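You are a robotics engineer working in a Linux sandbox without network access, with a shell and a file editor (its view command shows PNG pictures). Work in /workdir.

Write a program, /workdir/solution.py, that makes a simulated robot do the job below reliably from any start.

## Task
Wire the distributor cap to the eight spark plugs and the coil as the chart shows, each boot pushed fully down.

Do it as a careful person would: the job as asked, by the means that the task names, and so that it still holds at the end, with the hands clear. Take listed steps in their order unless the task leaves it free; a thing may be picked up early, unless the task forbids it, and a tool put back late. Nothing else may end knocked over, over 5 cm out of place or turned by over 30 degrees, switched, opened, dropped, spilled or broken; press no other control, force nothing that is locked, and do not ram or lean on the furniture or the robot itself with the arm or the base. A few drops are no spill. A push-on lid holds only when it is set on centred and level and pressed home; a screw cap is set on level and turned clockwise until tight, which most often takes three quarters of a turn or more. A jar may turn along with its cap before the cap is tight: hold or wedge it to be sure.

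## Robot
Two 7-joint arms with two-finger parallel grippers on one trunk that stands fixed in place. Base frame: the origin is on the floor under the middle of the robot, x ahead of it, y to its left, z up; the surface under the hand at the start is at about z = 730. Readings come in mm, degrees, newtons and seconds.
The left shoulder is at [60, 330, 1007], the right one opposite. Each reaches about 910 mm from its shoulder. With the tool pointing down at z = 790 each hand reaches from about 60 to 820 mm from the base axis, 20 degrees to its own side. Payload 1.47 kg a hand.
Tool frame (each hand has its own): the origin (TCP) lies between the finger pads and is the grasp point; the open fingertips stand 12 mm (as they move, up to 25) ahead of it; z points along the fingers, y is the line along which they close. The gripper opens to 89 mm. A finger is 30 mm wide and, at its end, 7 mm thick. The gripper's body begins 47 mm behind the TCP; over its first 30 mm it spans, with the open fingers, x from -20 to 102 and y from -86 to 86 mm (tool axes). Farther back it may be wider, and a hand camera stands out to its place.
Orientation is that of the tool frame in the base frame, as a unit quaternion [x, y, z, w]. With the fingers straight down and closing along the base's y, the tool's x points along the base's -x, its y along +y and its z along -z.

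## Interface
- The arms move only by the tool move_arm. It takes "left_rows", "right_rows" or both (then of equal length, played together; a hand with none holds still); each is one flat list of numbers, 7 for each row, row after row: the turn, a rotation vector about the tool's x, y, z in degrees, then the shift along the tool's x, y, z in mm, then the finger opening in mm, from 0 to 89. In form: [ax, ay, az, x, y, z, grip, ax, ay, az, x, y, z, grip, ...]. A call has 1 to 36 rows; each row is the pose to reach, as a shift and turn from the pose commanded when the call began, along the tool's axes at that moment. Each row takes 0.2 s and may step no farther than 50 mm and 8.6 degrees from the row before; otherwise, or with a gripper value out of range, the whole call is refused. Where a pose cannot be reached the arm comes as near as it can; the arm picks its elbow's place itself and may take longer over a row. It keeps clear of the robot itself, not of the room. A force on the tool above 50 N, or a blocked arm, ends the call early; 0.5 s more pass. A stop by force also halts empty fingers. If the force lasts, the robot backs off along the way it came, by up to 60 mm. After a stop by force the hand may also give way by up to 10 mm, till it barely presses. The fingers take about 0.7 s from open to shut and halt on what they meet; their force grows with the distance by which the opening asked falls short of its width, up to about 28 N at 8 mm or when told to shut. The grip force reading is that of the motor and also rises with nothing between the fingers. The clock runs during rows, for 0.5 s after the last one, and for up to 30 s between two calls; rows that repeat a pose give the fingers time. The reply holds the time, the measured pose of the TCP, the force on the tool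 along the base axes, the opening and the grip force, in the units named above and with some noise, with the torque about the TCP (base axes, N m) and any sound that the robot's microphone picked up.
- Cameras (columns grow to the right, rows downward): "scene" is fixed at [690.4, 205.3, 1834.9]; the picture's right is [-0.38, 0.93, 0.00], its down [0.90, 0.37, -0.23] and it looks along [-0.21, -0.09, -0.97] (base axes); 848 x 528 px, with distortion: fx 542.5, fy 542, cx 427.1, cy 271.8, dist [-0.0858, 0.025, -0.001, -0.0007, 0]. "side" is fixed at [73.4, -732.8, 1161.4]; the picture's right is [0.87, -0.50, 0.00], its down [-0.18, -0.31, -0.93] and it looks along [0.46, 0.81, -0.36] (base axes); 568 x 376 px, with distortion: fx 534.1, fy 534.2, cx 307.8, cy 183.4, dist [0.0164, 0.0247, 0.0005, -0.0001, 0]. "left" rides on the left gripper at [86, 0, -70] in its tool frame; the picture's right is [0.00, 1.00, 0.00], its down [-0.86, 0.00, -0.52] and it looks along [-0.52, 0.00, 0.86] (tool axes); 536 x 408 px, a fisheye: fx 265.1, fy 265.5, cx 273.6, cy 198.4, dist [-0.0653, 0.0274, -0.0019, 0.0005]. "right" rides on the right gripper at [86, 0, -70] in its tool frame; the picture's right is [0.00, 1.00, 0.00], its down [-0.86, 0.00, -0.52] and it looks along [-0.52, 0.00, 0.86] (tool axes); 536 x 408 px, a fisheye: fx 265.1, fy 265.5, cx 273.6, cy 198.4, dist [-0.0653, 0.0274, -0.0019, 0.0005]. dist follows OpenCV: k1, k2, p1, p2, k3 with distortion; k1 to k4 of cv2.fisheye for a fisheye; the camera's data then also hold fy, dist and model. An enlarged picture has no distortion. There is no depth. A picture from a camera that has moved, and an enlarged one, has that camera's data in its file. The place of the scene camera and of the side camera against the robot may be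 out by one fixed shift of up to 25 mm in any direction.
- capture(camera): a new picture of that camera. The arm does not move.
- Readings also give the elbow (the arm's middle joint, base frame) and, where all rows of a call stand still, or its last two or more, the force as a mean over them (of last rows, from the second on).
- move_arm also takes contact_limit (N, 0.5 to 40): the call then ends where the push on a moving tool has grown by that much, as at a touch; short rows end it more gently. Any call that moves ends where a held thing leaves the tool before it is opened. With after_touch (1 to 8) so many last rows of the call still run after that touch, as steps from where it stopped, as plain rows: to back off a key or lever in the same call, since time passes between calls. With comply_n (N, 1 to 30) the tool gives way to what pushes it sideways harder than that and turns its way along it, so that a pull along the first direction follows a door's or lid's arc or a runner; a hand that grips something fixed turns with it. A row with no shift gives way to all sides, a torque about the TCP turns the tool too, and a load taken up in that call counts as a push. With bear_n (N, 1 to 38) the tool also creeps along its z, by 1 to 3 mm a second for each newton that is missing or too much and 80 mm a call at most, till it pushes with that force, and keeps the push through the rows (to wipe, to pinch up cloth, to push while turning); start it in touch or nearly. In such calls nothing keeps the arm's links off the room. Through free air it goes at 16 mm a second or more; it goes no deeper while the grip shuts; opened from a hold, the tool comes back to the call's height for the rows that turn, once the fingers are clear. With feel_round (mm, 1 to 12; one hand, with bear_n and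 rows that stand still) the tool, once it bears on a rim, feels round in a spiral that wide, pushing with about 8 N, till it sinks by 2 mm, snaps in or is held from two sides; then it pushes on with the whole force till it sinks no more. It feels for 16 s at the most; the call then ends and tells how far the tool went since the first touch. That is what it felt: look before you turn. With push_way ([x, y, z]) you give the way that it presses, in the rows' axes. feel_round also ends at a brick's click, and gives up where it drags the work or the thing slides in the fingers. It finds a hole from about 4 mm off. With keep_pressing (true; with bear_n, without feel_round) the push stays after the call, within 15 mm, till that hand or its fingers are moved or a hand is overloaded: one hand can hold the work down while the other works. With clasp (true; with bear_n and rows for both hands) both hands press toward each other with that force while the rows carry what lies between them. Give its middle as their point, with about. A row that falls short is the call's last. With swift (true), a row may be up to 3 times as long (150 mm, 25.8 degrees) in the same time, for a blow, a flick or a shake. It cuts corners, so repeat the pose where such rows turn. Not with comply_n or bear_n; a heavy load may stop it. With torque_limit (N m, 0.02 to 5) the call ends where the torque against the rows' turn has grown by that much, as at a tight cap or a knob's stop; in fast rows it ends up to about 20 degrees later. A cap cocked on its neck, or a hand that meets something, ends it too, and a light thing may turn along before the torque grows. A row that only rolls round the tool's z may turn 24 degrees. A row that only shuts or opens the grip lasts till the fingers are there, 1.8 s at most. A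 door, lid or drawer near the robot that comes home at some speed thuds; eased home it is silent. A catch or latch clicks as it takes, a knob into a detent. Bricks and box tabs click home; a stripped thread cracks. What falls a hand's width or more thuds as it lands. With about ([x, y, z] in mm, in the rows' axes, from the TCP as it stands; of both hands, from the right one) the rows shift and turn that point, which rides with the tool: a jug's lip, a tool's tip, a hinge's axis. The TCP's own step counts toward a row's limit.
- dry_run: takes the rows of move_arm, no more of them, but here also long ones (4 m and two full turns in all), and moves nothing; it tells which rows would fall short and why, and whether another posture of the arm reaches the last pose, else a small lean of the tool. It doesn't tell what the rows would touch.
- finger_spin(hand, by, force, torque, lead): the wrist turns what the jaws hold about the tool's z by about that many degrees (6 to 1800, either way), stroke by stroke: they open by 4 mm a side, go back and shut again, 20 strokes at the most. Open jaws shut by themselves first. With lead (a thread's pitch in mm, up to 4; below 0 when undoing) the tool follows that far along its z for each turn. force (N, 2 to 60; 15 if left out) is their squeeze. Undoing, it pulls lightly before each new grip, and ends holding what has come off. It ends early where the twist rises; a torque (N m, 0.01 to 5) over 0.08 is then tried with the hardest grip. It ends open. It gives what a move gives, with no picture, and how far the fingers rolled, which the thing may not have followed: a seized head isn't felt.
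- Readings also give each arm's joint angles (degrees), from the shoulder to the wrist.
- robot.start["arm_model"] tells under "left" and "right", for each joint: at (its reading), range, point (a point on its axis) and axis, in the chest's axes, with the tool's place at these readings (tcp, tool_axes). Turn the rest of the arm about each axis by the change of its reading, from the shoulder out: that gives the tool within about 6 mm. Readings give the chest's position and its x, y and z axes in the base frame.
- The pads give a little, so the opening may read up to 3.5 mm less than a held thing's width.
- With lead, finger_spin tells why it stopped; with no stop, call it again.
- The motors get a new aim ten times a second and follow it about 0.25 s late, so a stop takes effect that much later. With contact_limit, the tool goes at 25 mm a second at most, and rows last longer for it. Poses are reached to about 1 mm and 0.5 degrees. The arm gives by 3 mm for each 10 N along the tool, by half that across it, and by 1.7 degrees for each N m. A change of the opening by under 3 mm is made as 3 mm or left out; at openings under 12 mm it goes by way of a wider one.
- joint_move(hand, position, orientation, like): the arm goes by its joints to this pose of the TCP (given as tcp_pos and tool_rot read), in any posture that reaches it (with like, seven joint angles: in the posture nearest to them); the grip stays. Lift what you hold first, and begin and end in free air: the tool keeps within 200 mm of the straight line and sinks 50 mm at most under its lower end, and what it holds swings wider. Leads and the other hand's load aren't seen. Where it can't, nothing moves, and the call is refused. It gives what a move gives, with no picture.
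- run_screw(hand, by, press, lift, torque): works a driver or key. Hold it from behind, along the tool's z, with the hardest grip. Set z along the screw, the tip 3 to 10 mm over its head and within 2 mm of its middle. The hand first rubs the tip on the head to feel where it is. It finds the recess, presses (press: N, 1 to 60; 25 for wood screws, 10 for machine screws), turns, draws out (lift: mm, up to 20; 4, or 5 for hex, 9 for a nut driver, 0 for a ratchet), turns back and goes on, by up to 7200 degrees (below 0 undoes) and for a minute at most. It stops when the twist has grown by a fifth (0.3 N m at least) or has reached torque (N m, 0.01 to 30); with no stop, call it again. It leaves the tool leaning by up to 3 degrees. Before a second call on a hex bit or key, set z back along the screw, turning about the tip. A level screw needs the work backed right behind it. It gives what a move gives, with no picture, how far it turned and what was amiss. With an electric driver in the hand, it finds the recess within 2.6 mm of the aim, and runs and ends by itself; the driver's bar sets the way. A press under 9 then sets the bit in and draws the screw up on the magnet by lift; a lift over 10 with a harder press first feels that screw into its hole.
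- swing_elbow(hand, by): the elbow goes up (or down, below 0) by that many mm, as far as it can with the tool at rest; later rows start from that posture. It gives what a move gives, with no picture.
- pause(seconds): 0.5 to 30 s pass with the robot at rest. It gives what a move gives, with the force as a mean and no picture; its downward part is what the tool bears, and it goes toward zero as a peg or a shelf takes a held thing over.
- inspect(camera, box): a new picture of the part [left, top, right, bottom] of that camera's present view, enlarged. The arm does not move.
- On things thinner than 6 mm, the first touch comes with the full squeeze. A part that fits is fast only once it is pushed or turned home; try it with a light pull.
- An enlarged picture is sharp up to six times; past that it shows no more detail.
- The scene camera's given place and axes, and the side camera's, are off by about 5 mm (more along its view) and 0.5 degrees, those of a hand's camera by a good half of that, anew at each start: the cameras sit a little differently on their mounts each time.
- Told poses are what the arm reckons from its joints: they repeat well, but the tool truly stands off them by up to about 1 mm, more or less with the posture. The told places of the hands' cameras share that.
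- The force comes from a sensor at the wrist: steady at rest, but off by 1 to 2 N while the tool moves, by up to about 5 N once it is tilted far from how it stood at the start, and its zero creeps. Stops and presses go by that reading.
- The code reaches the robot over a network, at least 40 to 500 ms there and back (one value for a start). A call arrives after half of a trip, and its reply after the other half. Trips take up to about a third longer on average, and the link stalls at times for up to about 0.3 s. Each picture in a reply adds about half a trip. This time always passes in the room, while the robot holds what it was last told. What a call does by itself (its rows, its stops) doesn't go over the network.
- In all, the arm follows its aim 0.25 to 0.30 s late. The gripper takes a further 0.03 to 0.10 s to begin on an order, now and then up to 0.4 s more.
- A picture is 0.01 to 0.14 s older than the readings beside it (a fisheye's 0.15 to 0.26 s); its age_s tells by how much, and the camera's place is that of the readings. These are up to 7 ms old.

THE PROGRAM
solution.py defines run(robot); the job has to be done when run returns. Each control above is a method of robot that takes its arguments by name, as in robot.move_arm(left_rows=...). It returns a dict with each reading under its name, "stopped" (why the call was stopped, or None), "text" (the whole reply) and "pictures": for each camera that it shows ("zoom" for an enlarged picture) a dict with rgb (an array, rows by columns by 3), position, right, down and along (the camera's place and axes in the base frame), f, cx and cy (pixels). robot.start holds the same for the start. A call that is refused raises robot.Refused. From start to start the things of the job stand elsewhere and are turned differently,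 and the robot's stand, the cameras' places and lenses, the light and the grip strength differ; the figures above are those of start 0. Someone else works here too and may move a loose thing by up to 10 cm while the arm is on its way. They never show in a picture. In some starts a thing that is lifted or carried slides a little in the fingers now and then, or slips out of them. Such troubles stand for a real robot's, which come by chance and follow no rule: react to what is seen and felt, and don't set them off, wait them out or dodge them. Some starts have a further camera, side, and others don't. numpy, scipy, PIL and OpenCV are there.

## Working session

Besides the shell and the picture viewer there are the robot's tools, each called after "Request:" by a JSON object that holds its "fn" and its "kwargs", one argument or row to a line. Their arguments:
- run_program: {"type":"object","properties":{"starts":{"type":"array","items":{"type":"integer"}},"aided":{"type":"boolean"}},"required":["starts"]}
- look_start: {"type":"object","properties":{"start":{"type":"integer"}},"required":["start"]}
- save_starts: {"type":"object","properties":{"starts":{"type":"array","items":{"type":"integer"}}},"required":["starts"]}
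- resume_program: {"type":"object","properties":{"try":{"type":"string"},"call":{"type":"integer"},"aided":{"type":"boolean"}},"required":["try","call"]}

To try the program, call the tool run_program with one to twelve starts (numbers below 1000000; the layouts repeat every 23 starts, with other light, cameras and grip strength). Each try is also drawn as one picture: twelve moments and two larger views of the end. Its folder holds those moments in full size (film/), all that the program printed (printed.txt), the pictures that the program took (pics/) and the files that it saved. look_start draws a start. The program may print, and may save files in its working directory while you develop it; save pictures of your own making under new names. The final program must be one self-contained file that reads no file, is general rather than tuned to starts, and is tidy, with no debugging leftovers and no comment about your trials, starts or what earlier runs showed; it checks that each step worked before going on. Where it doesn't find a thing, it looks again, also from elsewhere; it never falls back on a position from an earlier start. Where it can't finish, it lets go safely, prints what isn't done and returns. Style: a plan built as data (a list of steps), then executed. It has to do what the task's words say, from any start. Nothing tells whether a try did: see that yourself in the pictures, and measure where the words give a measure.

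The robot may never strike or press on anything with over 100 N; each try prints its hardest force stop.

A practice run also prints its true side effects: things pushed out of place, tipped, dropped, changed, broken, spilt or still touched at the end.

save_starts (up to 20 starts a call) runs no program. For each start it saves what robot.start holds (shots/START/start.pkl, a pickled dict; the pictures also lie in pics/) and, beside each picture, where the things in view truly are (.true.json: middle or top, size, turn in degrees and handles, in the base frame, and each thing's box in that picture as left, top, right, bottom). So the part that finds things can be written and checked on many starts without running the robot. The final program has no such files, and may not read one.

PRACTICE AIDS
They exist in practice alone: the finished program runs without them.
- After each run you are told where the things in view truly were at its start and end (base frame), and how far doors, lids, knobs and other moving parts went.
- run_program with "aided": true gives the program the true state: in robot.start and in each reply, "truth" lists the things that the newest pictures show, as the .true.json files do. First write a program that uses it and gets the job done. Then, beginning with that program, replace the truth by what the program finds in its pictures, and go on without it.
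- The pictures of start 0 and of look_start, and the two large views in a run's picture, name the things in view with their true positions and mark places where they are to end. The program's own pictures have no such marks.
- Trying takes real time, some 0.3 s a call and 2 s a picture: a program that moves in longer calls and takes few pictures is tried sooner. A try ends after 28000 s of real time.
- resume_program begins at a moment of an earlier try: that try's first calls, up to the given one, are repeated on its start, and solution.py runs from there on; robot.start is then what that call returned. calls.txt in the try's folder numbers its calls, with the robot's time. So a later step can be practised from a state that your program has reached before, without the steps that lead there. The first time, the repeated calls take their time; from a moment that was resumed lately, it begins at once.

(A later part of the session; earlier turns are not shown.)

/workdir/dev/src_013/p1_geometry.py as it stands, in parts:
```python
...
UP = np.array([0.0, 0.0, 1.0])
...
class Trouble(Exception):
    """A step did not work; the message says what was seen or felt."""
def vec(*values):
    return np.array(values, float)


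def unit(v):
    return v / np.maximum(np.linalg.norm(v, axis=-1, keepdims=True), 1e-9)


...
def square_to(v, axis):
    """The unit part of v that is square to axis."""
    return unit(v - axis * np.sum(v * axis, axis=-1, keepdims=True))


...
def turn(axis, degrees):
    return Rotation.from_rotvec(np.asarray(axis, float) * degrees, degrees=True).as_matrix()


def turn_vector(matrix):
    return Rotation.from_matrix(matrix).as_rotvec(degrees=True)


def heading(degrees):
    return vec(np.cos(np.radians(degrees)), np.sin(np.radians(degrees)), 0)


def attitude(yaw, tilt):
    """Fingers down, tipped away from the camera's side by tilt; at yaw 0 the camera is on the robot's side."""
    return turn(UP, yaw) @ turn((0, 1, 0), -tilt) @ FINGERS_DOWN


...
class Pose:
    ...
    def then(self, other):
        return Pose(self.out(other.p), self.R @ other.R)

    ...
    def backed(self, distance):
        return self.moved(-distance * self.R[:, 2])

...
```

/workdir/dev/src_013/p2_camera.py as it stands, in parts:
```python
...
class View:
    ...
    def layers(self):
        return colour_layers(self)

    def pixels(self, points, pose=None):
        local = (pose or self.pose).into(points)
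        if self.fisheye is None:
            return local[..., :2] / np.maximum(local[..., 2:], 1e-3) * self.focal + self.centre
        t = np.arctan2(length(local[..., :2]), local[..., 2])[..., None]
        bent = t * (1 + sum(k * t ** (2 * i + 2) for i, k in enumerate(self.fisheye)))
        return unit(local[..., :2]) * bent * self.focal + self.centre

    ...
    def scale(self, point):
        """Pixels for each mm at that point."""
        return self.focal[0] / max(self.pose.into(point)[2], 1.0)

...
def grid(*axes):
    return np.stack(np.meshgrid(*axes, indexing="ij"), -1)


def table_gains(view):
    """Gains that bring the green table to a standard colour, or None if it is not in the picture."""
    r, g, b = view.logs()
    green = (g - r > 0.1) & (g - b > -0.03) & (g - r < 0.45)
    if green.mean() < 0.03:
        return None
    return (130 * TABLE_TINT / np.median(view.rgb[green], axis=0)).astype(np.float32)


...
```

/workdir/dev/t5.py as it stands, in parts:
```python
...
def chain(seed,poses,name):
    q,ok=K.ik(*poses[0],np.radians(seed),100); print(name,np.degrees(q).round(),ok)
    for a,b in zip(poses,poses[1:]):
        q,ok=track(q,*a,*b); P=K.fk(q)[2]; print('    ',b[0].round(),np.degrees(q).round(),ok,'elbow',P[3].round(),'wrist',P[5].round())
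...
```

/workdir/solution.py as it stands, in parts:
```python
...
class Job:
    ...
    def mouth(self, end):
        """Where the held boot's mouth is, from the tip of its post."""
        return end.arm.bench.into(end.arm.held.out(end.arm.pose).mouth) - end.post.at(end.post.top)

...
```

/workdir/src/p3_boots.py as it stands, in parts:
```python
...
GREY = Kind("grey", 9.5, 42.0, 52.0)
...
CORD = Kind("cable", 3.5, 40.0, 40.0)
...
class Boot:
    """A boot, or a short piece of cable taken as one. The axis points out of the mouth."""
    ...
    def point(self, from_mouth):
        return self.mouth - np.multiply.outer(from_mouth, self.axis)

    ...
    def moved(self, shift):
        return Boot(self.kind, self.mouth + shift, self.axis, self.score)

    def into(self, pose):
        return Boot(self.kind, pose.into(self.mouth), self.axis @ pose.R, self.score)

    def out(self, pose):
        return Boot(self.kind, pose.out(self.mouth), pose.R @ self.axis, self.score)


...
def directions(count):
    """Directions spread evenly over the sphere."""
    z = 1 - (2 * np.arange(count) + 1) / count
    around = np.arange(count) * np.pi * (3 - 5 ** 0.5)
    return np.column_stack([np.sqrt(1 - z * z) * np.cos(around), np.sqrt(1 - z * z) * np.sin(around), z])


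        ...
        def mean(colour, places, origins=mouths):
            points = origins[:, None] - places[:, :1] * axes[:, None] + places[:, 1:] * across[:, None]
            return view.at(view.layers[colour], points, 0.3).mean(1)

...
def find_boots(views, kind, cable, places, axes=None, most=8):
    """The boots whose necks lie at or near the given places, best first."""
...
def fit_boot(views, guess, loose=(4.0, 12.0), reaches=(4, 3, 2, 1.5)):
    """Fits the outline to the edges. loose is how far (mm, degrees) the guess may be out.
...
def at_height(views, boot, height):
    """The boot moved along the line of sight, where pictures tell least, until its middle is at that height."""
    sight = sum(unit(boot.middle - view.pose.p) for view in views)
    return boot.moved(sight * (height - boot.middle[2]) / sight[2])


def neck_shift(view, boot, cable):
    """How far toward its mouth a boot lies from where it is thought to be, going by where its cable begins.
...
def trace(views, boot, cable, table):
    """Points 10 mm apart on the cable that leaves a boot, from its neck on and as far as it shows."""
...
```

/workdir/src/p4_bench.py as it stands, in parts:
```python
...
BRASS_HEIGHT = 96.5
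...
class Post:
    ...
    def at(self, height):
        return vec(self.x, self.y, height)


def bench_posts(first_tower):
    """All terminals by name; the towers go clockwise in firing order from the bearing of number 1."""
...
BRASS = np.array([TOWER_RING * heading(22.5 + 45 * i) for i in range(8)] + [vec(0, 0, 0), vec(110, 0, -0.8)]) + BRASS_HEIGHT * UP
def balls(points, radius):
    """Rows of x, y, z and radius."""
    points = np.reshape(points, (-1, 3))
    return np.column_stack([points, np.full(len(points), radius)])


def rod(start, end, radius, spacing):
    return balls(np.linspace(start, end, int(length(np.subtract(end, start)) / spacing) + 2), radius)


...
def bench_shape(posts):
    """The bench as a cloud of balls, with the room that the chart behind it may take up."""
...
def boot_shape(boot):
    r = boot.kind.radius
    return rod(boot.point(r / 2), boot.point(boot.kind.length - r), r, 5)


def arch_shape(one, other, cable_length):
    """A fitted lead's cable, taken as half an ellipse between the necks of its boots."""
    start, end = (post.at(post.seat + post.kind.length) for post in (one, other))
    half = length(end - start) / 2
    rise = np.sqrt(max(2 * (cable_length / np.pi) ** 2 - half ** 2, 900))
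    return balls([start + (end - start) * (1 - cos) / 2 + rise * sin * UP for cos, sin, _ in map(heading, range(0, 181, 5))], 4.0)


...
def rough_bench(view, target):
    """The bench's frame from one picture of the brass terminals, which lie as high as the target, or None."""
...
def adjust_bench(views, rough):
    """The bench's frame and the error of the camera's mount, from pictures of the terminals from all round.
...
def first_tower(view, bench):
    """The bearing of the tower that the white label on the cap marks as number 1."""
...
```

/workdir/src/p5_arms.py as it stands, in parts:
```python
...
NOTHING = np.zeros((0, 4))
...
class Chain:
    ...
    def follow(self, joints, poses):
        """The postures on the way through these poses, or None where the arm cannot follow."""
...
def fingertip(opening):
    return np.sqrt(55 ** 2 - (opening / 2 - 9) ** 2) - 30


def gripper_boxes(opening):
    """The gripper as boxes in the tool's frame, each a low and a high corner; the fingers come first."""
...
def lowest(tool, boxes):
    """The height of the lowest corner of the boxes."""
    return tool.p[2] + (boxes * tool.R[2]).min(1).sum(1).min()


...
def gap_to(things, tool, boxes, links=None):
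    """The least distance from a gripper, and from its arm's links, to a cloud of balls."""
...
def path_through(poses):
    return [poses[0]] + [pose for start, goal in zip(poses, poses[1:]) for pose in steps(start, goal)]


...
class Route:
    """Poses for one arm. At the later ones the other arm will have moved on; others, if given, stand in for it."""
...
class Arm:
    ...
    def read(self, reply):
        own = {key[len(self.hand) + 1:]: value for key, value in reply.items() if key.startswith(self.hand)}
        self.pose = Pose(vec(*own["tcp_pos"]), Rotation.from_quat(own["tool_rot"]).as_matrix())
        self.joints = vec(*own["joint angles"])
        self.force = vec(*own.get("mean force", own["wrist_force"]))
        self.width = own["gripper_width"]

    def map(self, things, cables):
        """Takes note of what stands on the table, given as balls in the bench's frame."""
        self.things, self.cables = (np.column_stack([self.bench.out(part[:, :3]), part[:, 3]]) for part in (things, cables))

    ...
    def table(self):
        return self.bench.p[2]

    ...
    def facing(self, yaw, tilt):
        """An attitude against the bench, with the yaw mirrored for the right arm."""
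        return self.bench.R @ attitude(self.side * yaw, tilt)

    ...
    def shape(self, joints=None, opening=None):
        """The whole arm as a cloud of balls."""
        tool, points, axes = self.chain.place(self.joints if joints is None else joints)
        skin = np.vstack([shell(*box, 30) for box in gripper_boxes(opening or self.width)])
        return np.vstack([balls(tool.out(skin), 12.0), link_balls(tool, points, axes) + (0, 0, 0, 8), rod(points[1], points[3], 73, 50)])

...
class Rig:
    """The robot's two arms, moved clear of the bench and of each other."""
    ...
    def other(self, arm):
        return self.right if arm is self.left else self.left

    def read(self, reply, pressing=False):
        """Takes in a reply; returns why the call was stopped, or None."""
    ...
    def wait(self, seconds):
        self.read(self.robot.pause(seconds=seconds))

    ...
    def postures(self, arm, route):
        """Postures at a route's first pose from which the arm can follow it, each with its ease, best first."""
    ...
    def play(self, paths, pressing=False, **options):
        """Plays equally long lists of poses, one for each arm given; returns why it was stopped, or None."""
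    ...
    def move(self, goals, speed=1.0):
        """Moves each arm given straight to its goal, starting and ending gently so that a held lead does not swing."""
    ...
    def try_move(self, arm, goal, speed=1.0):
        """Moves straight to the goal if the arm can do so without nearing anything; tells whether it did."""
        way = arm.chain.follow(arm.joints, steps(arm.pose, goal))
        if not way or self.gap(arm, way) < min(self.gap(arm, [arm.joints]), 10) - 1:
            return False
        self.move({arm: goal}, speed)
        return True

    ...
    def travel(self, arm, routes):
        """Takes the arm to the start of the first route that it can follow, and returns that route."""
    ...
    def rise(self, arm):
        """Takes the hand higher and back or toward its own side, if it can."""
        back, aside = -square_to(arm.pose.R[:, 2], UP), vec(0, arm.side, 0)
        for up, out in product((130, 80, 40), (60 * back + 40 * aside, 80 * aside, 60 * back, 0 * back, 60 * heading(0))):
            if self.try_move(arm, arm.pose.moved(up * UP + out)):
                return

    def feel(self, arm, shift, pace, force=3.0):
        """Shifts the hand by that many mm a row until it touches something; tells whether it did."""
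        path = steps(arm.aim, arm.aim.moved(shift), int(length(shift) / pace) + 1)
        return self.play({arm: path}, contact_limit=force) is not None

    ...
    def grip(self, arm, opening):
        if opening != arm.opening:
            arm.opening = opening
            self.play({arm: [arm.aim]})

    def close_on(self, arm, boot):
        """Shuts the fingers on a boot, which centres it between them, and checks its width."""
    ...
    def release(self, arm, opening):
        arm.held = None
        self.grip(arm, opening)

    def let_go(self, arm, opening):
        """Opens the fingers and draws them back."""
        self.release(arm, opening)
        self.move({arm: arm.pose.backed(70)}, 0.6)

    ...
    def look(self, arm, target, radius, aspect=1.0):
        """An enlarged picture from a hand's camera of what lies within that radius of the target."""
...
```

```bash
cd /workdir && python3 - <<'E'
s=open('src/p2_camera.py').read()
s=s.replace('''    """Gains that bring the green table to a standard colour, or None if it is not in the picture."""''','''    """Gains that bring the green table to a standard colour; ones if it is not in the picture."""''')
s=s.replace('''    if green.mean() < 0.03:
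        return None
''','''    if green.mean() < 0.03:
        return np.ones(3, np.float32)
''')
open('src/p2_camera.py','w').write(s)
E
cat > src/p6_job.py <<'E'


# ---------------------------------------------------------------- leads and how they are held


@dataclass(frozen=True)
class Hold:
    """How a boot sits in the fingers; see grasp_pose. The first of the leans and of the places is the best."""
    leans: tuple
    places: tuple
    depth: float
    camera: int


PLUG_HOLD = Hold((15, 5, 25), (28, 21, 35, 16), 6, 1)
COIL_HOLD = Hold((35, 28), (16,), 6, 1)
TOWER_HOLD = Hold((55,), (12,), -2, -1)
CORD_HOLD = Hold((0,), (20,), 4, 1)
MOST_FAULTS = 4


def grasp_pose(boot, toward, lean, from_mouth, depth, camera):
    """The tool pose that takes a boot from the side.

    The fingers come along toward, leaning back to the cable's side by lean. The middle of their tips ends
    from_mouth along the boot and depth past its axis. camera is 1 for the cable's side and -1 for the other.
    """
    toward = square_to(toward, boot.axis)
    cos, sin, _ = heading(lean)
    z, x = toward * cos + boot.axis * sin, camera * (toward * sin - boot.axis * cos)
    return Pose(boot.point(from_mouth) + depth * toward - fingertip(18) * z, np.column_stack([x, np.cross(z, x), z]))


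def placing_pose(held, mouth, toward, axis=-UP):
    """The tool pose that has the held boot's mouth at a place, with the fingers coming along toward."""
    def frame(along, across):
        across = square_to(across, along)
        return np.column_stack([along, across, np.cross(along, across)])

    R = frame(axis, toward) @ frame(held.axis, UP).T
    return Pose(mouth - R @ held.mouth, R)


@dataclass
class End:
    """One end of a lead: its post, the arm that fits it, and from which bearing the fingers best come."""
    post: Post
    arm: Arm
    hold: Hold
    bearing: float
    way: np.ndarray = None  # the direction in which the fingers do come to the post
    along: float = 0.0      # how far along the lead from this end they hold it
    faults: int = 0         # what has gone wrong since they took it
    home: bool = False      # the boot is fast on its post
    left: bool = False      # and the hand has let go of it

    def grasp(self, boot, change=0):
        """The pose that takes this end's boot where it hangs."""
        hold, toward = self.hold, self.arm.bench.R @ heading(self.bearing + change)
        return grasp_pose(boot, toward, hold.leans[0], hold.places[0], hold.depth, hold.camera)

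    @property
    def held(self):
        """How the boot sits in the hand, or will sit once it is taken."""
        upright = Boot(self.post.kind, np.zeros(3), -UP)
        return self.arm.held or upright.into(self.grasp(upright))

    @property
    def awry(self):
        """Whether the hand holds this end in a way that is no good for fitting it."""
        return self.held.kind is CORD or self.faults >= MOST_FAULTS

    @property
    def height(self):
        """How high the boot's mouth is over the post's tip."""
        return self.held.out(self.arm.pose).mouth[2] - self.arm.table - self.post.top

    def over(self, height, back=0.0):
        """The pose with the boot's mouth that high over the post's tip and that far short of it."""
        return placing_pose(self.held, self.arm.bench.out(self.post.at(self.post.top + height)) - back * self.way, self.way)

    def seated(self):
        return self.over(self.post.seat - self.post.top)

    def way_down(self):
        clear = self.seated().backed(70)
        return [self.over(125, 40), self.over(20, 30), self.over(12), self.seated(), clear, clear.moved(70 * UP)]


@dataclass
class Lead:
    """The outer end goes to a plug or the coil, the inner one to the cap."""
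    cable: str
    outer: End
    inner: End
    caught: tuple = None  # the end that was taken second, and where both hands were then

    @property
    def ends(self):
        return self.outer, self.inner

    @property
    def length(self):
        return 270 if self.cable == "red" else 170

    @property
    def done(self):
        return self.outer.left and self.inner.left


@dataclass
class Grasp:
    """A way to take a lying lead by a boot or a piece of its cable, that far along from the outer end."""
    cost: float
    boot: Boot
    along: float
    route: Route


def cube(middle, half, spacing=4.0):
    return middle + grid(*[np.arange(-h, h + 0.1, spacing) for h in np.broadcast_to(half, 3)]).reshape(-1, 3)


def lies_under(course, other):
    """Whether another cable crosses over this one."""
    rises = (other[:, 2] - course[:, 2:])[cdist(course[:, :2], other[:, :2]) < 8]
    return len(rises) > 0 and rises.mean() > 2


def clutter_round(views, boot):
    """Balls where other cables and boots lie round this boot."""
    places = cube(boot.middle - 0.4 * boot.kind.radius * UP, (45, 45, 0), 3)
    filled = np.min([view.at(np.max(list(view.layers.values()), 0), places) for view in views], 0) > 0.6
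    own = cdist(places, boot.point(np.arange(0, boot.kind.length + 20, 4))).min(1) < boot.kind.radius + 2
    return balls(places[filled & ~own], 1.0)


def grasps_on(arm, hold, boot, views, cost=0.0, along=0.0):
    """The best ways to take a lying boot that keep clear of the table and the bench."""
    clutter = np.vstack([clutter_round(views, boot), arm.cables])
    things = arm.things[length(arm.things[:, :3] - boot.middle) < 260]
    found = []
    for roll, lean, place, spare in product((0, 10, -10, 20, -20, 35, -35, 50, -50), hold.leans, hold.places, (16, 8)):
        opening = 2 * boot.kind.radius + spare
        boxes = gripper_boxes(opening)
        toward = turn(boot.axis, roll) @ square_to(-UP, boot.axis)
        for depth in np.arange(hold.depth, boot.kind.radius / 3 - 15 * heading(lean)[1], -1) if toward[2] < -0.3 else ():
            pose = grasp_pose(boot, toward, lean, place, depth, hold.camera)
            if lowest(pose, boxes) > arm.table + 0.15 * boot.kind.radius and gap_to(things, pose, boxes) > 1:
                faults = (abs(roll) + abs(lean - hold.leans[0]), abs(place - hold.places[0]), 16 - spare, hold.depth - depth,
                          np.clip(2 - gap_to(clutter, pose, boxes), 0, 6))
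                route = Route([pose.backed(100), pose], opening=opening)
                found.append(Grasp(cost + vec(0.2, 0.35, 0.25, 0.5, 2) @ faults, boot, along, route))
                break
    return sorted(found, key=lambda grasp: grasp.cost)[:12]


# ---------------------------------------------------------------- the job

BENCH_SEARCH = [(470, 30), (470, 200), (470, -140), (620, 30), (340, 30)]
CALIBRATION_VIEWS = [(180, -5, 200), (90, -70, 250), (90, -31, 200), (30, -5, 200), (20, 30, 300)]
FIRST_LOOK = {"red": (-60, 280), "yellow": (20, 420)}
LEAD_SEARCH = [(90, 250), (-100, 60), (-60, 430), (120, 400), (-60, 220), (60, 40), (-60, -180), (-40, -360)]
HANG_SPOTS = [(-115, 30), (-115, 70), (-115, -10), (-90, 30), (-140, 30), (-60, 30), (-90, 90), (-90, -40)]
LANES = [310, 370, 250, 430]
ENTRY_SHIFTS = [(0, 0), (-2.5, 0), (2.5, 0), (0, 2.5), (0, -2.5), (-5, 0), (5, 0), (-3.5, 3), (3.5, 3), (-3.5, -3), (3.5, -3)]
PUSH_LIMITS = (27, 39, 39, 39)
MOST_STEPS, MOST_TROUBLES = 40, 10


class Job:
    def __init__(self, robot):
        self.rig = Rig(robot)
        self.posts = bench_posts(22.5)
        self.leads = {}
        self.missed = []
        self.troubles = 0

    def attempt(self, step, *arguments):
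        """Does a step; tells whether it worked."""
        try:
            step(*arguments)
            return True
        except (Trouble, self.rig.robot.Refused, ValueError) as trouble:
            print(f"{step.__name__}: {trouble}")
            self.troubles += 1
            return False

    def varied(self, options):
        """The options, beginning with another one after each trouble."""
        first = self.troubles % len(options)
        return [*options[first:], *options[:first]]

    def park(self, *arms):
        for arm in arms or sorted(self.rig.arms, key=lambda arm: -arm.height):
            spots = [(400, 430, 1080), (350, 480, 1130), (450, 380, 1130)]
            self.rig.travel(arm, [Route([Pose(vec(x, arm.side * y, z), attitude(180, 0))]) for x, y, z in spots])

    # ------------------------------------------------------------ getting to know the bench

    def fitted(self):
        return [end.post for lead in self.leads.values() for end in lead.ends if end.left]

    def map_bench(self):
        boots = [boot_shape(Boot(post.kind, post.at(post.seat), -UP)) for post in self.fitted()]
        arches = [arch_shape(lead.inner.post, lead.outer.post, lead.length) for lead in self.leads.values() if lead.done]
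        things = np.vstack([bench_shape(self.posts), *boots])
        for arm in self.rig.arms:
            arm.map(things, np.vstack([NOTHING, *arches]))

    def wide_view(self, arm, target, distance, radius):
        """A view from high up, by which the camera's colours are set."""
        view = self.rig.view(arm, target, attitude(180, self.varied((-22, -14, -30))[0]), distance, radius, 1.3)
        gains = table_gains(view)
        arm.gains, view.rgb = arm.gains * gains, view.rgb * gains
        return view

    def find_bench(self):
        for x, y in self.varied(BENCH_SEARCH):
            arm = self.rig.left if y > 0 else self.rig.right
            self.park(self.rig.other(arm))
            target = vec(x, y, arm.table)
            bench = rough_bench(self.wide_view(arm, target, 440, 210), target + BRASS_HEIGHT * UP)
            if bench:
                self.rig.left.bench = self.rig.right.bench = bench
                return self.map_bench()
        raise Trouble("the distributor cap was not found")

    def calibrate(self, hand):
        """Measures where this arm finds the bench, how its camera sits, and which tower is number 1."""
        rig, arm = self.rig, getattr(self.rig, hand)
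        self.park(rig.other(arm))
        arm.mount_error = Pose(np.zeros(3), np.eye(3))
        cap, target = arm.bench.out([BRASS[8], BRASS[8] + (20, 0, 0)])
        self.wide_view(arm, cap, 340, 260)
        views = [rig.look(arm, cap, 140)]
        for yaw, tilt, distance in CALIBRATION_VIEWS:
            views.append(rig.view(arm, target, arm.facing(yaw + self.varied((0, 15, -15))[0], tilt), distance, 110, off_axis=31))
        arm.bench, arm.mount_error = adjust_bench(views, arm.bench)
        views[0].pose = views[0].pose.then(arm.mount_error)
        self.posts = bench_posts(first_tower(views[0], arm.bench))
        self.map_bench()

    # ------------------------------------------------------------ taking a lead off the table

    def survey(self, arm, x, y):
        """Two pictures of the table round a spot on the arm's side, and the places that they show."""
        middle = vec(x, arm.side * y, 10)
        attitudes = [turn(arm.bench.R[:, 0], -arm.side * roll) @ arm.facing(180, -10) for roll in (24, -6)]
        views = [self.rig.view(arm, arm.bench.out(middle), R, 370, 165, 1.35, 19) for R in attitudes]
        return views, arm.bench.out(cube(middle + 46 * UP, (160, 200, 48)))

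    def loose_boots(self, arm, views, places, kind, cable):
        """The loose boots of one kind, each with the course of its cable."""
        fitted = [arm.bench.out(post.at(post.top)) for post in self.fitted()]
        found = []
        for boot in find_boots(views, kind, cable, places, most=14):
            boot = fit_boot(views, boot)
            course = trace(views, boot, cable, arm.table)
            known = (any(length(boot.middle - other.middle) < 15 for other, _ in found)
                     or any(length((boot.middle - tip)[:2]) < 14 for tip in fitted))
            if boot.score > 0.45 and len(course) > 5 and boot.middle[2] > arm.table + 3 and not known:
                found.append((boot, course))
        return found

    def boot_grasps(self, lead, views, loose):
        """Ways to take leads by the outer boot; those that lie on top, or on the bench, cost least."""
        arm = lead.outer.arm
        for boot, course in loose:
            x, y, _ = arm.bench.into(boot.middle)
            buried = sum(lies_under(course, other) for _, other in loose)
            misses = sum(length(boot.middle - place) < 20 for place in self.missed)
            cost = 10 * buried + 15 * misses - 10 * (course[:, 2].max() > arm.table + 40) - 5 * boot.score - 0.01 * abs(y) + 0.02 * x
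            if misses < 2:
                yield from grasps_on(arm, lead.outer.hold, boot, views, cost)

    def cable_grasps(self, lead, views, loose):
        """Ways to take leads by the cable; those near the outer boot cost least."""
        arm = lead.outer.arm
        for boot, course in loose:
            for i in range(2, len(course) - 1, 2):
                axis, along = unit(course[i - 1] - course[i + 1]), 10 * i
                if boot.kind is not lead.outer.post.kind:
                    axis, along = -axis, lead.length - along
                middle = np.append(course[i, :2], max(course[i, 2], arm.table + CORD.radius))
                misses = sum(length(middle - place) < 30 for place in self.missed)
                buried = sum(lies_under(course, other) for _, other in loose)
                if middle[2] < arm.table + 80:
                    piece = Boot(CORD, middle + CORD.length / 2 * axis, axis)
                    yield from grasps_on(arm, CORD_HOLD, piece, views, along / 30 + 10 * buried + 15 * misses, along + 50)

    def best_grasp(self, lead, views, places):
        """How best to take one of the leads in view: by its outer boot, or else by its cable. None if there is no way."""
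        arm = lead.outer.arm
        for kind in dict.fromkeys(end.post.kind for end in lead.ends):
            loose = self.loose_boots(arm, views, places, kind, lead.cable)
            for ways in (self.boot_grasps, self.cable_grasps) if kind is lead.outer.post.kind else (self.cable_grasps,):
                for grasp in sorted(ways(lead, views, loose), key=lambda grasp: grasp.cost)[:40]:
                    if self.rig.postures(arm, grasp.route):
                        return grasp
        return None

    def pick(self, lead):
        """Finds a loose lead and takes it."""
        arm = lead.outer.arm
        self.park(lead.inner.arm)
        for spot in [FIRST_LOOK[lead.cable], *LEAD_SEARCH]:
            try:
                views, places = self.survey(arm, *spot)
            except Trouble:
                continue
            grasp = self.best_grasp(lead, views, places)
            if grasp:
                self.missed.append(grasp.boot.middle)
                (self.take_cable if grasp.boot.kind is CORD else self.take_boot)(lead, grasp)
                self.missed.pop()
                lead.outer.along, lead.outer.faults = grasp.along, 0
                return self.rig.move({arm: arm.pose.backed(100)})
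        raise Trouble(f"no {lead.cable} lead lies within reach")

    def look_closely(self, arm, grasp, cable):
        """The boot as two near pictures show it, and those pictures."""
        boot, R = grasp.boot, grasp.route.poses[-1].R
        views = [self.rig.view(arm, boot.middle, turn(boot.axis, roll) @ R, 215, 50, off_axis=24) for roll in (22, -22)]
        axes = directions(600)
        near = find_boots(views, boot.kind, cable, cube(boot.point(boot.kind.length), 20, 2.5), axes[axes @ boot.axis > 0.7])
        near = [fit_boot(views, found) for found in [boot, *near[:2]] if length(found.middle - boot.middle) < 20]
        boot = max(near, key=lambda found: found.score)
        if boot.score < 0.35:
            raise Trouble("the boot is no longer where it was seen")
        resting = arm.table + boot.kind.radius
        if abs(boot.middle[2] - resting) < 4.5 and abs(boot.axis[2]) < 0.15:
            boot = at_height(views, boot, resting)
        return boot, views

    def approach(self, arm, grasps):
        """Brings the open fingers near to the best grasp that the arm can make, and returns its pose."""
        route = self.rig.travel(arm, [grasp.route for grasp in grasps])
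        arm.opening = route.opening
        self.rig.move({arm: route.poses[-1].backed(35)})
        return route.poses[-1]

    def close_in(self, arm, pose, boot, beyond=0.0):
        """Feels the last of the way to a grasp, or as far beyond it as there is room, and shuts the fingers."""
        self.rig.feel(arm, pose.backed(-beyond).p - arm.pose.p, 4, 5)
        if arm.pose.into(pose.p)[2] > 4:
            raise Trouble(f"the {arm.hand} fingers met something on their way")
        self.rig.close_on(arm, boot)

    def take_boot(self, lead, grasp):
        arm = lead.outer.arm
        boot, views = self.look_closely(arm, grasp, lead.cable)
        pose = self.approach(arm, grasps_on(arm, lead.outer.hold, boot, views))
        near = [self.rig.look(arm, boot.middle, 45)]
        seen = at_height(near, fit_boot(near, boot), boot.middle[2])
        shift = seen.middle - boot.middle
        if seen.score < 0.35 or length(shift) > 6:
            raise Trouble("the boot has moved")
        self.close_in(arm, pose.moved(shift), boot.moved(shift))

    def take_cable(self, lead, grasp):
        arm = lead.outer.arm
        self.close_in(arm, self.approach(arm, [grasp]), grasp.boot, beyond=3)

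    def lift(self, arm):
        """Raises what the hand holds straight up, as far as the arm can, till it hangs free."""
        for height in (400, 340, 280, 220):
            if height < arm.height + 20 or self.rig.try_move(arm, arm.pose.moved((height - arm.height) * UP), 0.7):
                return

    def lay_down(self, lead, end):
        """Lays the lead out beside the bench, with its outer boot toward the robot."""
        rig, arm = self.rig, end.arm
        sign = -1 if end is lead.outer else 1
        ahead, behind = end.along, lead.length + 80 - end.along
        rest = (ahead if end is lead.outer else behind) - 100
        stations = [(rest - 0.6 * sign * (behind - ahead), max(ahead, behind) + 20), (rest, min(ahead, behind) + 30), (rest, 30)]

        def route(y):
            return Route([placing_pose(arm.held, arm.bench.out((x, y, z)), -UP, sign * arm.bench.R[:, 0]) for x, z in stations])

        self.lift(arm)
        lanes = [side * y for side in dict.fromkeys((lead.outer.arm.side, arm.side)) for y in self.varied(LANES)]
        for pose in rig.travel(arm, map(route, lanes)).poses[1:]:
            rig.move({arm: pose}, 0.6)
        rig.feel(arm, (arm.held.kind.radius - 28) * UP, 4, 5)
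        rig.let_go(arm, 2 * arm.held.kind.radius + 16)

    # ------------------------------------------------------------ getting both ends in hand

    def choose_way(self, end, others):
        """Sets the direction from which the hand comes to its post; returns the arm's shape there."""
        rig, arm, post = self.rig, end.arm, end.post
        opening = 2 * post.kind.radius + 3
        boxes = gripper_boxes(opening)
        near = np.vstack([arm.things, arm.cables[arm.cables[:, 2] < arm.table + 160]])
        near = near[length(near[:, :2] - arm.bench.out(post.at(0))[:2]) > 12]
        choices = []
        for change in range(-50, 51, 10):
            end.way = arm.bench.R @ heading(end.bearing + change)
            poses = end.way_down()
            for ease, joints in rig.postures(arm, Route(poses, opening=opening, others=NOTHING))[:1]:
                room = 2 * min(gap_to(near, poses[3], boxes), 3) + min(gap_to(others, poses[2], boxes), 5)
                choices.append((ease / 2 + room - abs(change) / 8, end.way, arm.chain.follow(joints, path_through(poses[:4]))[-1]))
        if not choices:
            raise Trouble(f"the {arm.hand} arm cannot get at {post.name}")
        _, end.way, joints = max(choices, key=lambda choice: choice[0])
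        return arm.shape(joints, opening)

    def catching_routes(self, end, boot, others=None):
        grasps = [end.grasp(boot, change * end.arm.side) for change in (0, -15, 15, -30, -45)]
        return [Route([grasp.backed(70), grasp], end.way_down(), 2 * boot.kind.radius, others) for grasp in grasps]

    def hang(self, lead, end, free):
        """Holds the lead by one end so that the free one hangs in front of the bench; returns how that should hang."""
        rig, arm = self.rig, end.arm
        inward = -arm.side * arm.bench.R[:, 1]
        axis = -UP * heading(40)[0] - inward * heading(40)[1]
        sag = 97 * inward - (lead.length - 70) * UP

        def holding(x, y):
            neck = arm.bench.out((x, arm.side * y, 260)) - sag
            return placing_pose(arm.held, neck + arm.held.kind.length * axis, arm.bench.R @ heading(end.bearing), axis)

        def hanging(pose):
            return Boot(free.post.kind, arm.held.out(pose).point(arm.held.kind.length) + sag - free.post.kind.length * UP, -UP)

        def routes():
            for x, y in np.roll(HANG_SPOTS, -end.faults, 0):
                pose = holding(x, y - 0.6 * arm.side * arm.bench.out((x, 0, 0))[1])
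                route = Route([pose], end.way_down(), 2 * end.post.kind.radius, NOTHING)
                for _, joints in rig.postures(arm, route)[:1]:
                    if any(rig.postures(free.arm, way) for way in self.catching_routes(free, hanging(pose), arm.shape(joints))):
                        yield route

        if arm.height < 200 and arm.side * arm.bench.into(arm.pose.p)[1] > 180:
            rig.travel(arm, [Route([holding(x, y)]) for x, y in product((-115, -60, -170, 0), (220, 170, 120))])
        self.lift(arm)
        rig.travel(arm, routes())
        return hanging(arm.pose)

    def watch(self, lead, end, boot):
        """The hanging boot as the camera of the arm that is to take it finds it, and whether it hangs still."""
        rig, arm = self.rig, end.arm

        def views_of(yaws, distance, radius):
            return [rig.view(arm, boot.middle, turn(UP, yaw * arm.side) @ end.grasp(boot).R, distance, radius) for yaw in yaws]

        views, axes = views_of((-35, 5), 250, 85), directions(400)
        found = find_boots(views, boot.kind, lead.cable, cube(boot.point(boot.kind.length), 60), axes[axes[:, 2] < -0.6])
        if not found:
            return Boot(boot.kind, boot.mouth, boot.axis), False
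        boot = fit_boot(views, found[0])
        views = views_of((12, -28), 200, 40)
        again = rig.look(arm, boot.middle, 40)
        boot = fit_boot(views, boot)
        before, after = (again.pixels(fit_boot([view], boot).middle) for view in (views[-1], again))
        return boot, boot.score > 0.62 and length(after - before) < 1.2 * again.scale(boot.middle)

    def settle(self, arm, boot):
        """Stills a swaying lead by resting its free boot on the table for a moment."""
        rig, raised = self.rig, arm.pose
        if rig.try_move(arm, raised.moved((arm.table - 12 - boot.mouth[2]) * UP), 0.5):
            rig.wait(2)
            rig.move({arm: raised}, 0.25)
        else:
            rig.wait(30)

    def check_grip(self, lead, end, allowed):
        """Corrects by a picture where the boot sits in the hand; more than the allowed correction is a trouble."""
        arm = end.arm
        boot = arm.held.out(arm.pose)
        shift = neck_shift(self.rig.look(arm, boot.middle, 45), boot, lead.cable)
        arm.held = arm.held.moved(shift * arm.held.axis)
        if abs(shift) > allowed:
            end.faults = MOST_FAULTS
            raise Trouble(f"the boot for {end.post.name} sits {abs(shift):.0f} mm off in the fingers")

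    def catch(self, lead, holding, end):
        """Lets the free end of a lead hang from one hand, and takes it with the other."""
        rig, arm = self.rig, end.arm
        self.park(arm)
        self.choose_way(lead.outer, self.choose_way(lead.inner, NOTHING))
        boot = self.hang(lead, holding, end)
        arm.cables = np.vstack([arm.cables, rod(boot.mouth, boot.mouth + 180 * UP, 20, 20)])
        boot, still = self.watch(lead, end, boot)
        if not still:
            self.park(arm)
            self.settle(holding.arm, boot)
            boot, _ = self.watch(lead, end, boot)
        if boot.score < 0.4:
            raise Trouble("the hanging boot does not show clearly")
        arm.opening = 50
        rig.move({arm: rig.travel(arm, self.catching_routes(end, boot)).poses[-1]}, 0.6)
        rig.close_on(arm, boot)
        lead.caught = end, {hand: hand.pose for hand in rig.arms}
        end.along = 0
        self.check_grip(lead, end, 3)
        holding.faults = end.faults = 0

    def carry(self, lead, height, back):
        self.rig.move({end.arm: end.over(height, back) for end in lead.ends})

    def undo_catch(self, lead):
        """Goes back to where the second end was taken, and lets it hang again."""
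        end, poses = lead.caught
        if end.arm.height < 200:
            self.carry(lead, 125, 40)
        self.rig.move(poses)
        self.rig.let_go(end.arm, 50)

    # ------------------------------------------------------------ fitting a lead

    def centre(self, arm, direction):
        """Feels for the inside of the boot's mouth both ways and goes to the middle; tells whether both sides were felt."""
        middle, walls = arm.pose, []
        for sign in (1, -1):
            if self.rig.feel(arm, direction * (10 * sign + (middle.p - arm.pose.p) @ direction), 0.8):
                walls.append((arm.pose.p - middle.p) @ direction)
        self.rig.move({arm: middle.moved(np.mean(walls) * direction) if len(walls) == 2 else middle})
        return len(walls) == 2

    def enter(self, end):
        """Lowers the boot over the post's tip and centres it there by feel; returns what the force reads when it is free."""
        rig, arm, start = self.rig, end.arm, end.over(3)
        along = square_to(start.R[:, 2], UP)
        across = np.cross(UP, along)
        inside = 7.0 if end.post.kind is GREY else 4.2
        for u, v in ENTRY_SHIFTS:
            rig.move({arm: start.moved(u * along + v * across)})
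            zero = arm.force
            touched = rig.feel(arm, -(3 + inside) * UP, 1.5)
            entered = not touched or end.height < -2.8
            if touched:
                rig.move({arm: arm.pose.moved((1.5 if entered else 4) * UP)})
            if entered:
                break
        else:
            raise Trouble(f"the boot does not go over the tip of {end.post.name}")
        for _ in range(3):
            if self.centre(arm, along) and self.centre(arm, across):
                return zero
            if rig.feel(arm, -3 * UP, 1.0):
                rig.move({arm: arm.pose.moved(1.5 * UP)})
        raise Trouble(f"the tip of {end.post.name} is not felt in the boot")

    def push(self, end, zero, limit):
        """Pushes the boot straight down, giving way sideways; tells whether it snapped home and is pressed fully down."""
        rig, arm = self.rig, end.arm
        upright, aim, force = arm.pose.R, arm.aim, arm.force - zero
        for _ in range(22):
            shift = 0.3 * force * (1, 1, 0) - (4 if force[2] < 30 else 2.5) * UP
            aim = Pose(aim.p + shift, turn(turn_vector(upright @ arm.pose.R.T), 0.5) @ aim.R)
            stopped = rig.play({arm: [aim]}, pressing=True)
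            end.home = end.home or "snap" in rig.heard
            force = arm.force - zero
            if stopped or length(force) > 42 or force[2] > (24 if end.home else limit) or end.height < -50:
                break
        rig.play({arm: [Pose(arm.pose.p, upright)]})
        return end.home and 20 < force[2] < 33

    def regrip(self, lead, end):
        """Lets the boot right itself on its post, and takes it again where it belongs in the fingers."""
        rig, arm = self.rig, end.arm
        self.check_grip(lead, end, np.inf)
        boot = arm.held.out(arm.pose).moved(max(0, end.post.seat - end.post.top - end.height) * UP)
        too_low = end.hold.places[0] - (boot.mouth - arm.pose.out(fingertip(18) * UP)) @ boot.axis
        rig.release(arm, 2 * boot.kind.radius + 5)
        rig.move({arm: arm.pose.moved(max(0, too_low) * UP)})
        rig.close_on(arm, boot)

    def draw_off(self, end):
        """Pulls the held boot up off its post. If the fingers slide off it instead, it counts as fast."""
        end.home, end.left = True, False
        self.rig.move({end.arm: end.arm.pose.moved(55 * UP)}, 0.2)
        end.home = False

    def fit(self, lead, end):
        end.faults += 1
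        self.check_grip(lead, end, 9)
        self.rig.move({end.arm: end.over(12)})
        zero = self.enter(end)
        for limit in PUSH_LIMITS:
            if self.push(end, zero, limit):
                return
            self.regrip(lead, end)
        if not end.home:
            self.draw_off(end)
            raise Trouble(f"the boot does not snap home on {end.post.name}")

    def fit_inner(self, lead):
        self.carry(lead, 125, 40)
        self.carry(lead, 20, 30)
        self.fit(lead, lead.inner)

    def leave(self, lead, end):
        self.rig.let_go(end.arm, 2 * end.post.kind.radius + 7)
        end.left = True
        if lead.done:
            self.map_bench()
            for arm in (lead.outer.arm, lead.inner.arm):
                self.rig.rise(arm)

    def pull_off(self, end):
        """Takes a fitted boot off its post again."""
        rig, arm = self.rig, end.arm
        seated, opening = end.seated(), 2 * end.post.kind.radius + 7
        rig.grip(arm, opening)
        rig.travel(arm, [Route([seated.backed(70), seated, seated.moved(55 * UP)], opening=opening, others=NOTHING)])
        rig.move({arm: seated}, 0.4)
        rig.close_on(arm, end.held.out(seated))
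        end.faults = 0
        self.draw_off(end)

    # ------------------------------------------------------------ one lead from first to last

    def next_step(self, lead):
        """What to do with a lead, from what the hands hold and which ends are on their posts."""
        outer, inner = lead.ends
        held = [end for end in lead.ends if end.arm.held]
        awry = any(end.awry for end in held)
        for end in lead.ends:
            if end.home and not end.left:
                return self.leave, lead, end
        if inner.home:
            return (self.fit, lead, outer) if held and not awry else (self.pull_off, inner)
        if len(held) == 2:
            return (self.undo_catch, lead) if awry else (self.fit_inner, lead)
        if held:
            return (self.lay_down, lead, held[0]) if awry else (self.catch, lead, held[0], inner if held[0] is outer else outer)
        return self.pick, lead

    def retreat(self, lead):
        """After a trouble, takes the hands that are low away from the posts and the table."""
        for end in lead.ends:
            arm = end.arm
            end.faults += bool(arm.held)
            if arm.height < 150 and not (arm.held and end.home):
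                if not arm.held:
                    self.rig.grip(arm, max(arm.opening, 2 * end.post.kind.radius + 7))
                self.rig.try_move(arm, arm.pose.moved(45 * UP) if arm.held else arm.pose.backed(70), 0.5)

    def set_down(self, arm):
        """Lowers the hand as far as there is room and lets go."""
        for drop in range(440, 0, -40):
            if self.rig.try_move(arm, arm.pose.moved(-drop * UP), 0.6):
                break
        self.rig.let_go(arm, 40)

    def give_up(self, lead):
        """Gets a lead that could not be fitted out of the hands without dropping it."""
        if all(end.arm.held for end in lead.ends) and not lead.inner.home:
            self.attempt(self.undo_catch, lead)
        for end in lead.ends:
            if end.arm.held and not lead.inner.home:
                self.attempt(self.lay_down, lead, end)
            if end.arm.held:
                self.attempt(self.set_down, end.arm)

    def lead_between(self, cable, outer, inner):
        arm = self.rig.left if outer.y > 0 else self.rig.right
        return Lead(cable, End(outer, arm, PLUG_HOLD if outer.kind is GREY else COIL_HOLD, -90 * arm.side),
                    End(inner, self.rig.other(arm), TOWER_HOLD, 0))

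    def wire(self, cable, outer, inner):
        """Fits a lead between two posts, unless it is fitted already."""
        lead = self.leads.setdefault(outer, self.lead_between(cable, self.posts[outer], self.posts[inner]))
        most_troubles = self.troubles + MOST_TROUBLES
        for _ in range(MOST_STEPS):
            if lead.done or self.troubles >= most_troubles:
                break
            self.map_bench()
            if not self.attempt(*self.next_step(lead)):
                self.attempt(self.retreat, lead)
        self.give_up(lead)


# ---------------------------------------------------------------- the plan

SETUP = [
    (Job.park,),
    (Job.find_bench,),
    (Job.calibrate, "left"),
    (Job.calibrate, "right"),
]
# Far towers come first, so that no fitted lead is in the hands' way.
WIRING = [
    (Job.wire, "red", "plug 6", "tower 6"),
    (Job.wire, "red", "plug 3", "tower 3"),
    (Job.wire, "yellow", "coil", "centre"),
    (Job.wire, "red", "plug 5", "tower 5"),
    (Job.wire, "red", "plug 4", "tower 4"),
    (Job.wire, "red", "plug 7", "tower 7"),
    (Job.wire, "red", "plug 8", "tower 8"),
    (Job.wire, "red", "plug 1", "tower 1"),
    (Job.wire, "red", "plug 2", "tower 2"),
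]
# The second round takes up any lead that the first had to leave.
PLAN = SETUP + WIRING + WIRING + [(Job.park,)]


def run(robot):
    job = Job(robot)
    for action, *arguments in PLAN:
        if not any(job.attempt(action, job, *arguments) for _ in range(3)):
            break
    wired = {outer for outer, lead in job.leads.items() if lead.done}
    missing = [f"{inner} to {outer}" for _, _, outer, inner in WIRING if outer not in wired]
    print("Not done: " + ", ".join(missing) if missing else "All nine leads are fitted.")
E
sed -i '1d' src/p6_job.py; head -3 src/p6_job.py; head -2 src/p5_arms.py | cat -A | head; tail -2 src/p4_bench.py | cat -A | cut -c1-60; for f in src/p*.py; do head -2 $f | cat -A | cut -c1-30; done
```

```text
# ---------------------------------------------------------------- leads and how they are held

$
# ---------------------------------------------------------------- arms$
        raise Trouble("the label of tower 1 does not show")$
    return bearings[np.argmax(shares)]$
"""Wires a V8 distributor cap 
from dataclasses import datacl
$
# ----------------------------
$
# ----------------------------
$
# ----------------------------
$
# ----------------------------
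$
# ----------------------------
```

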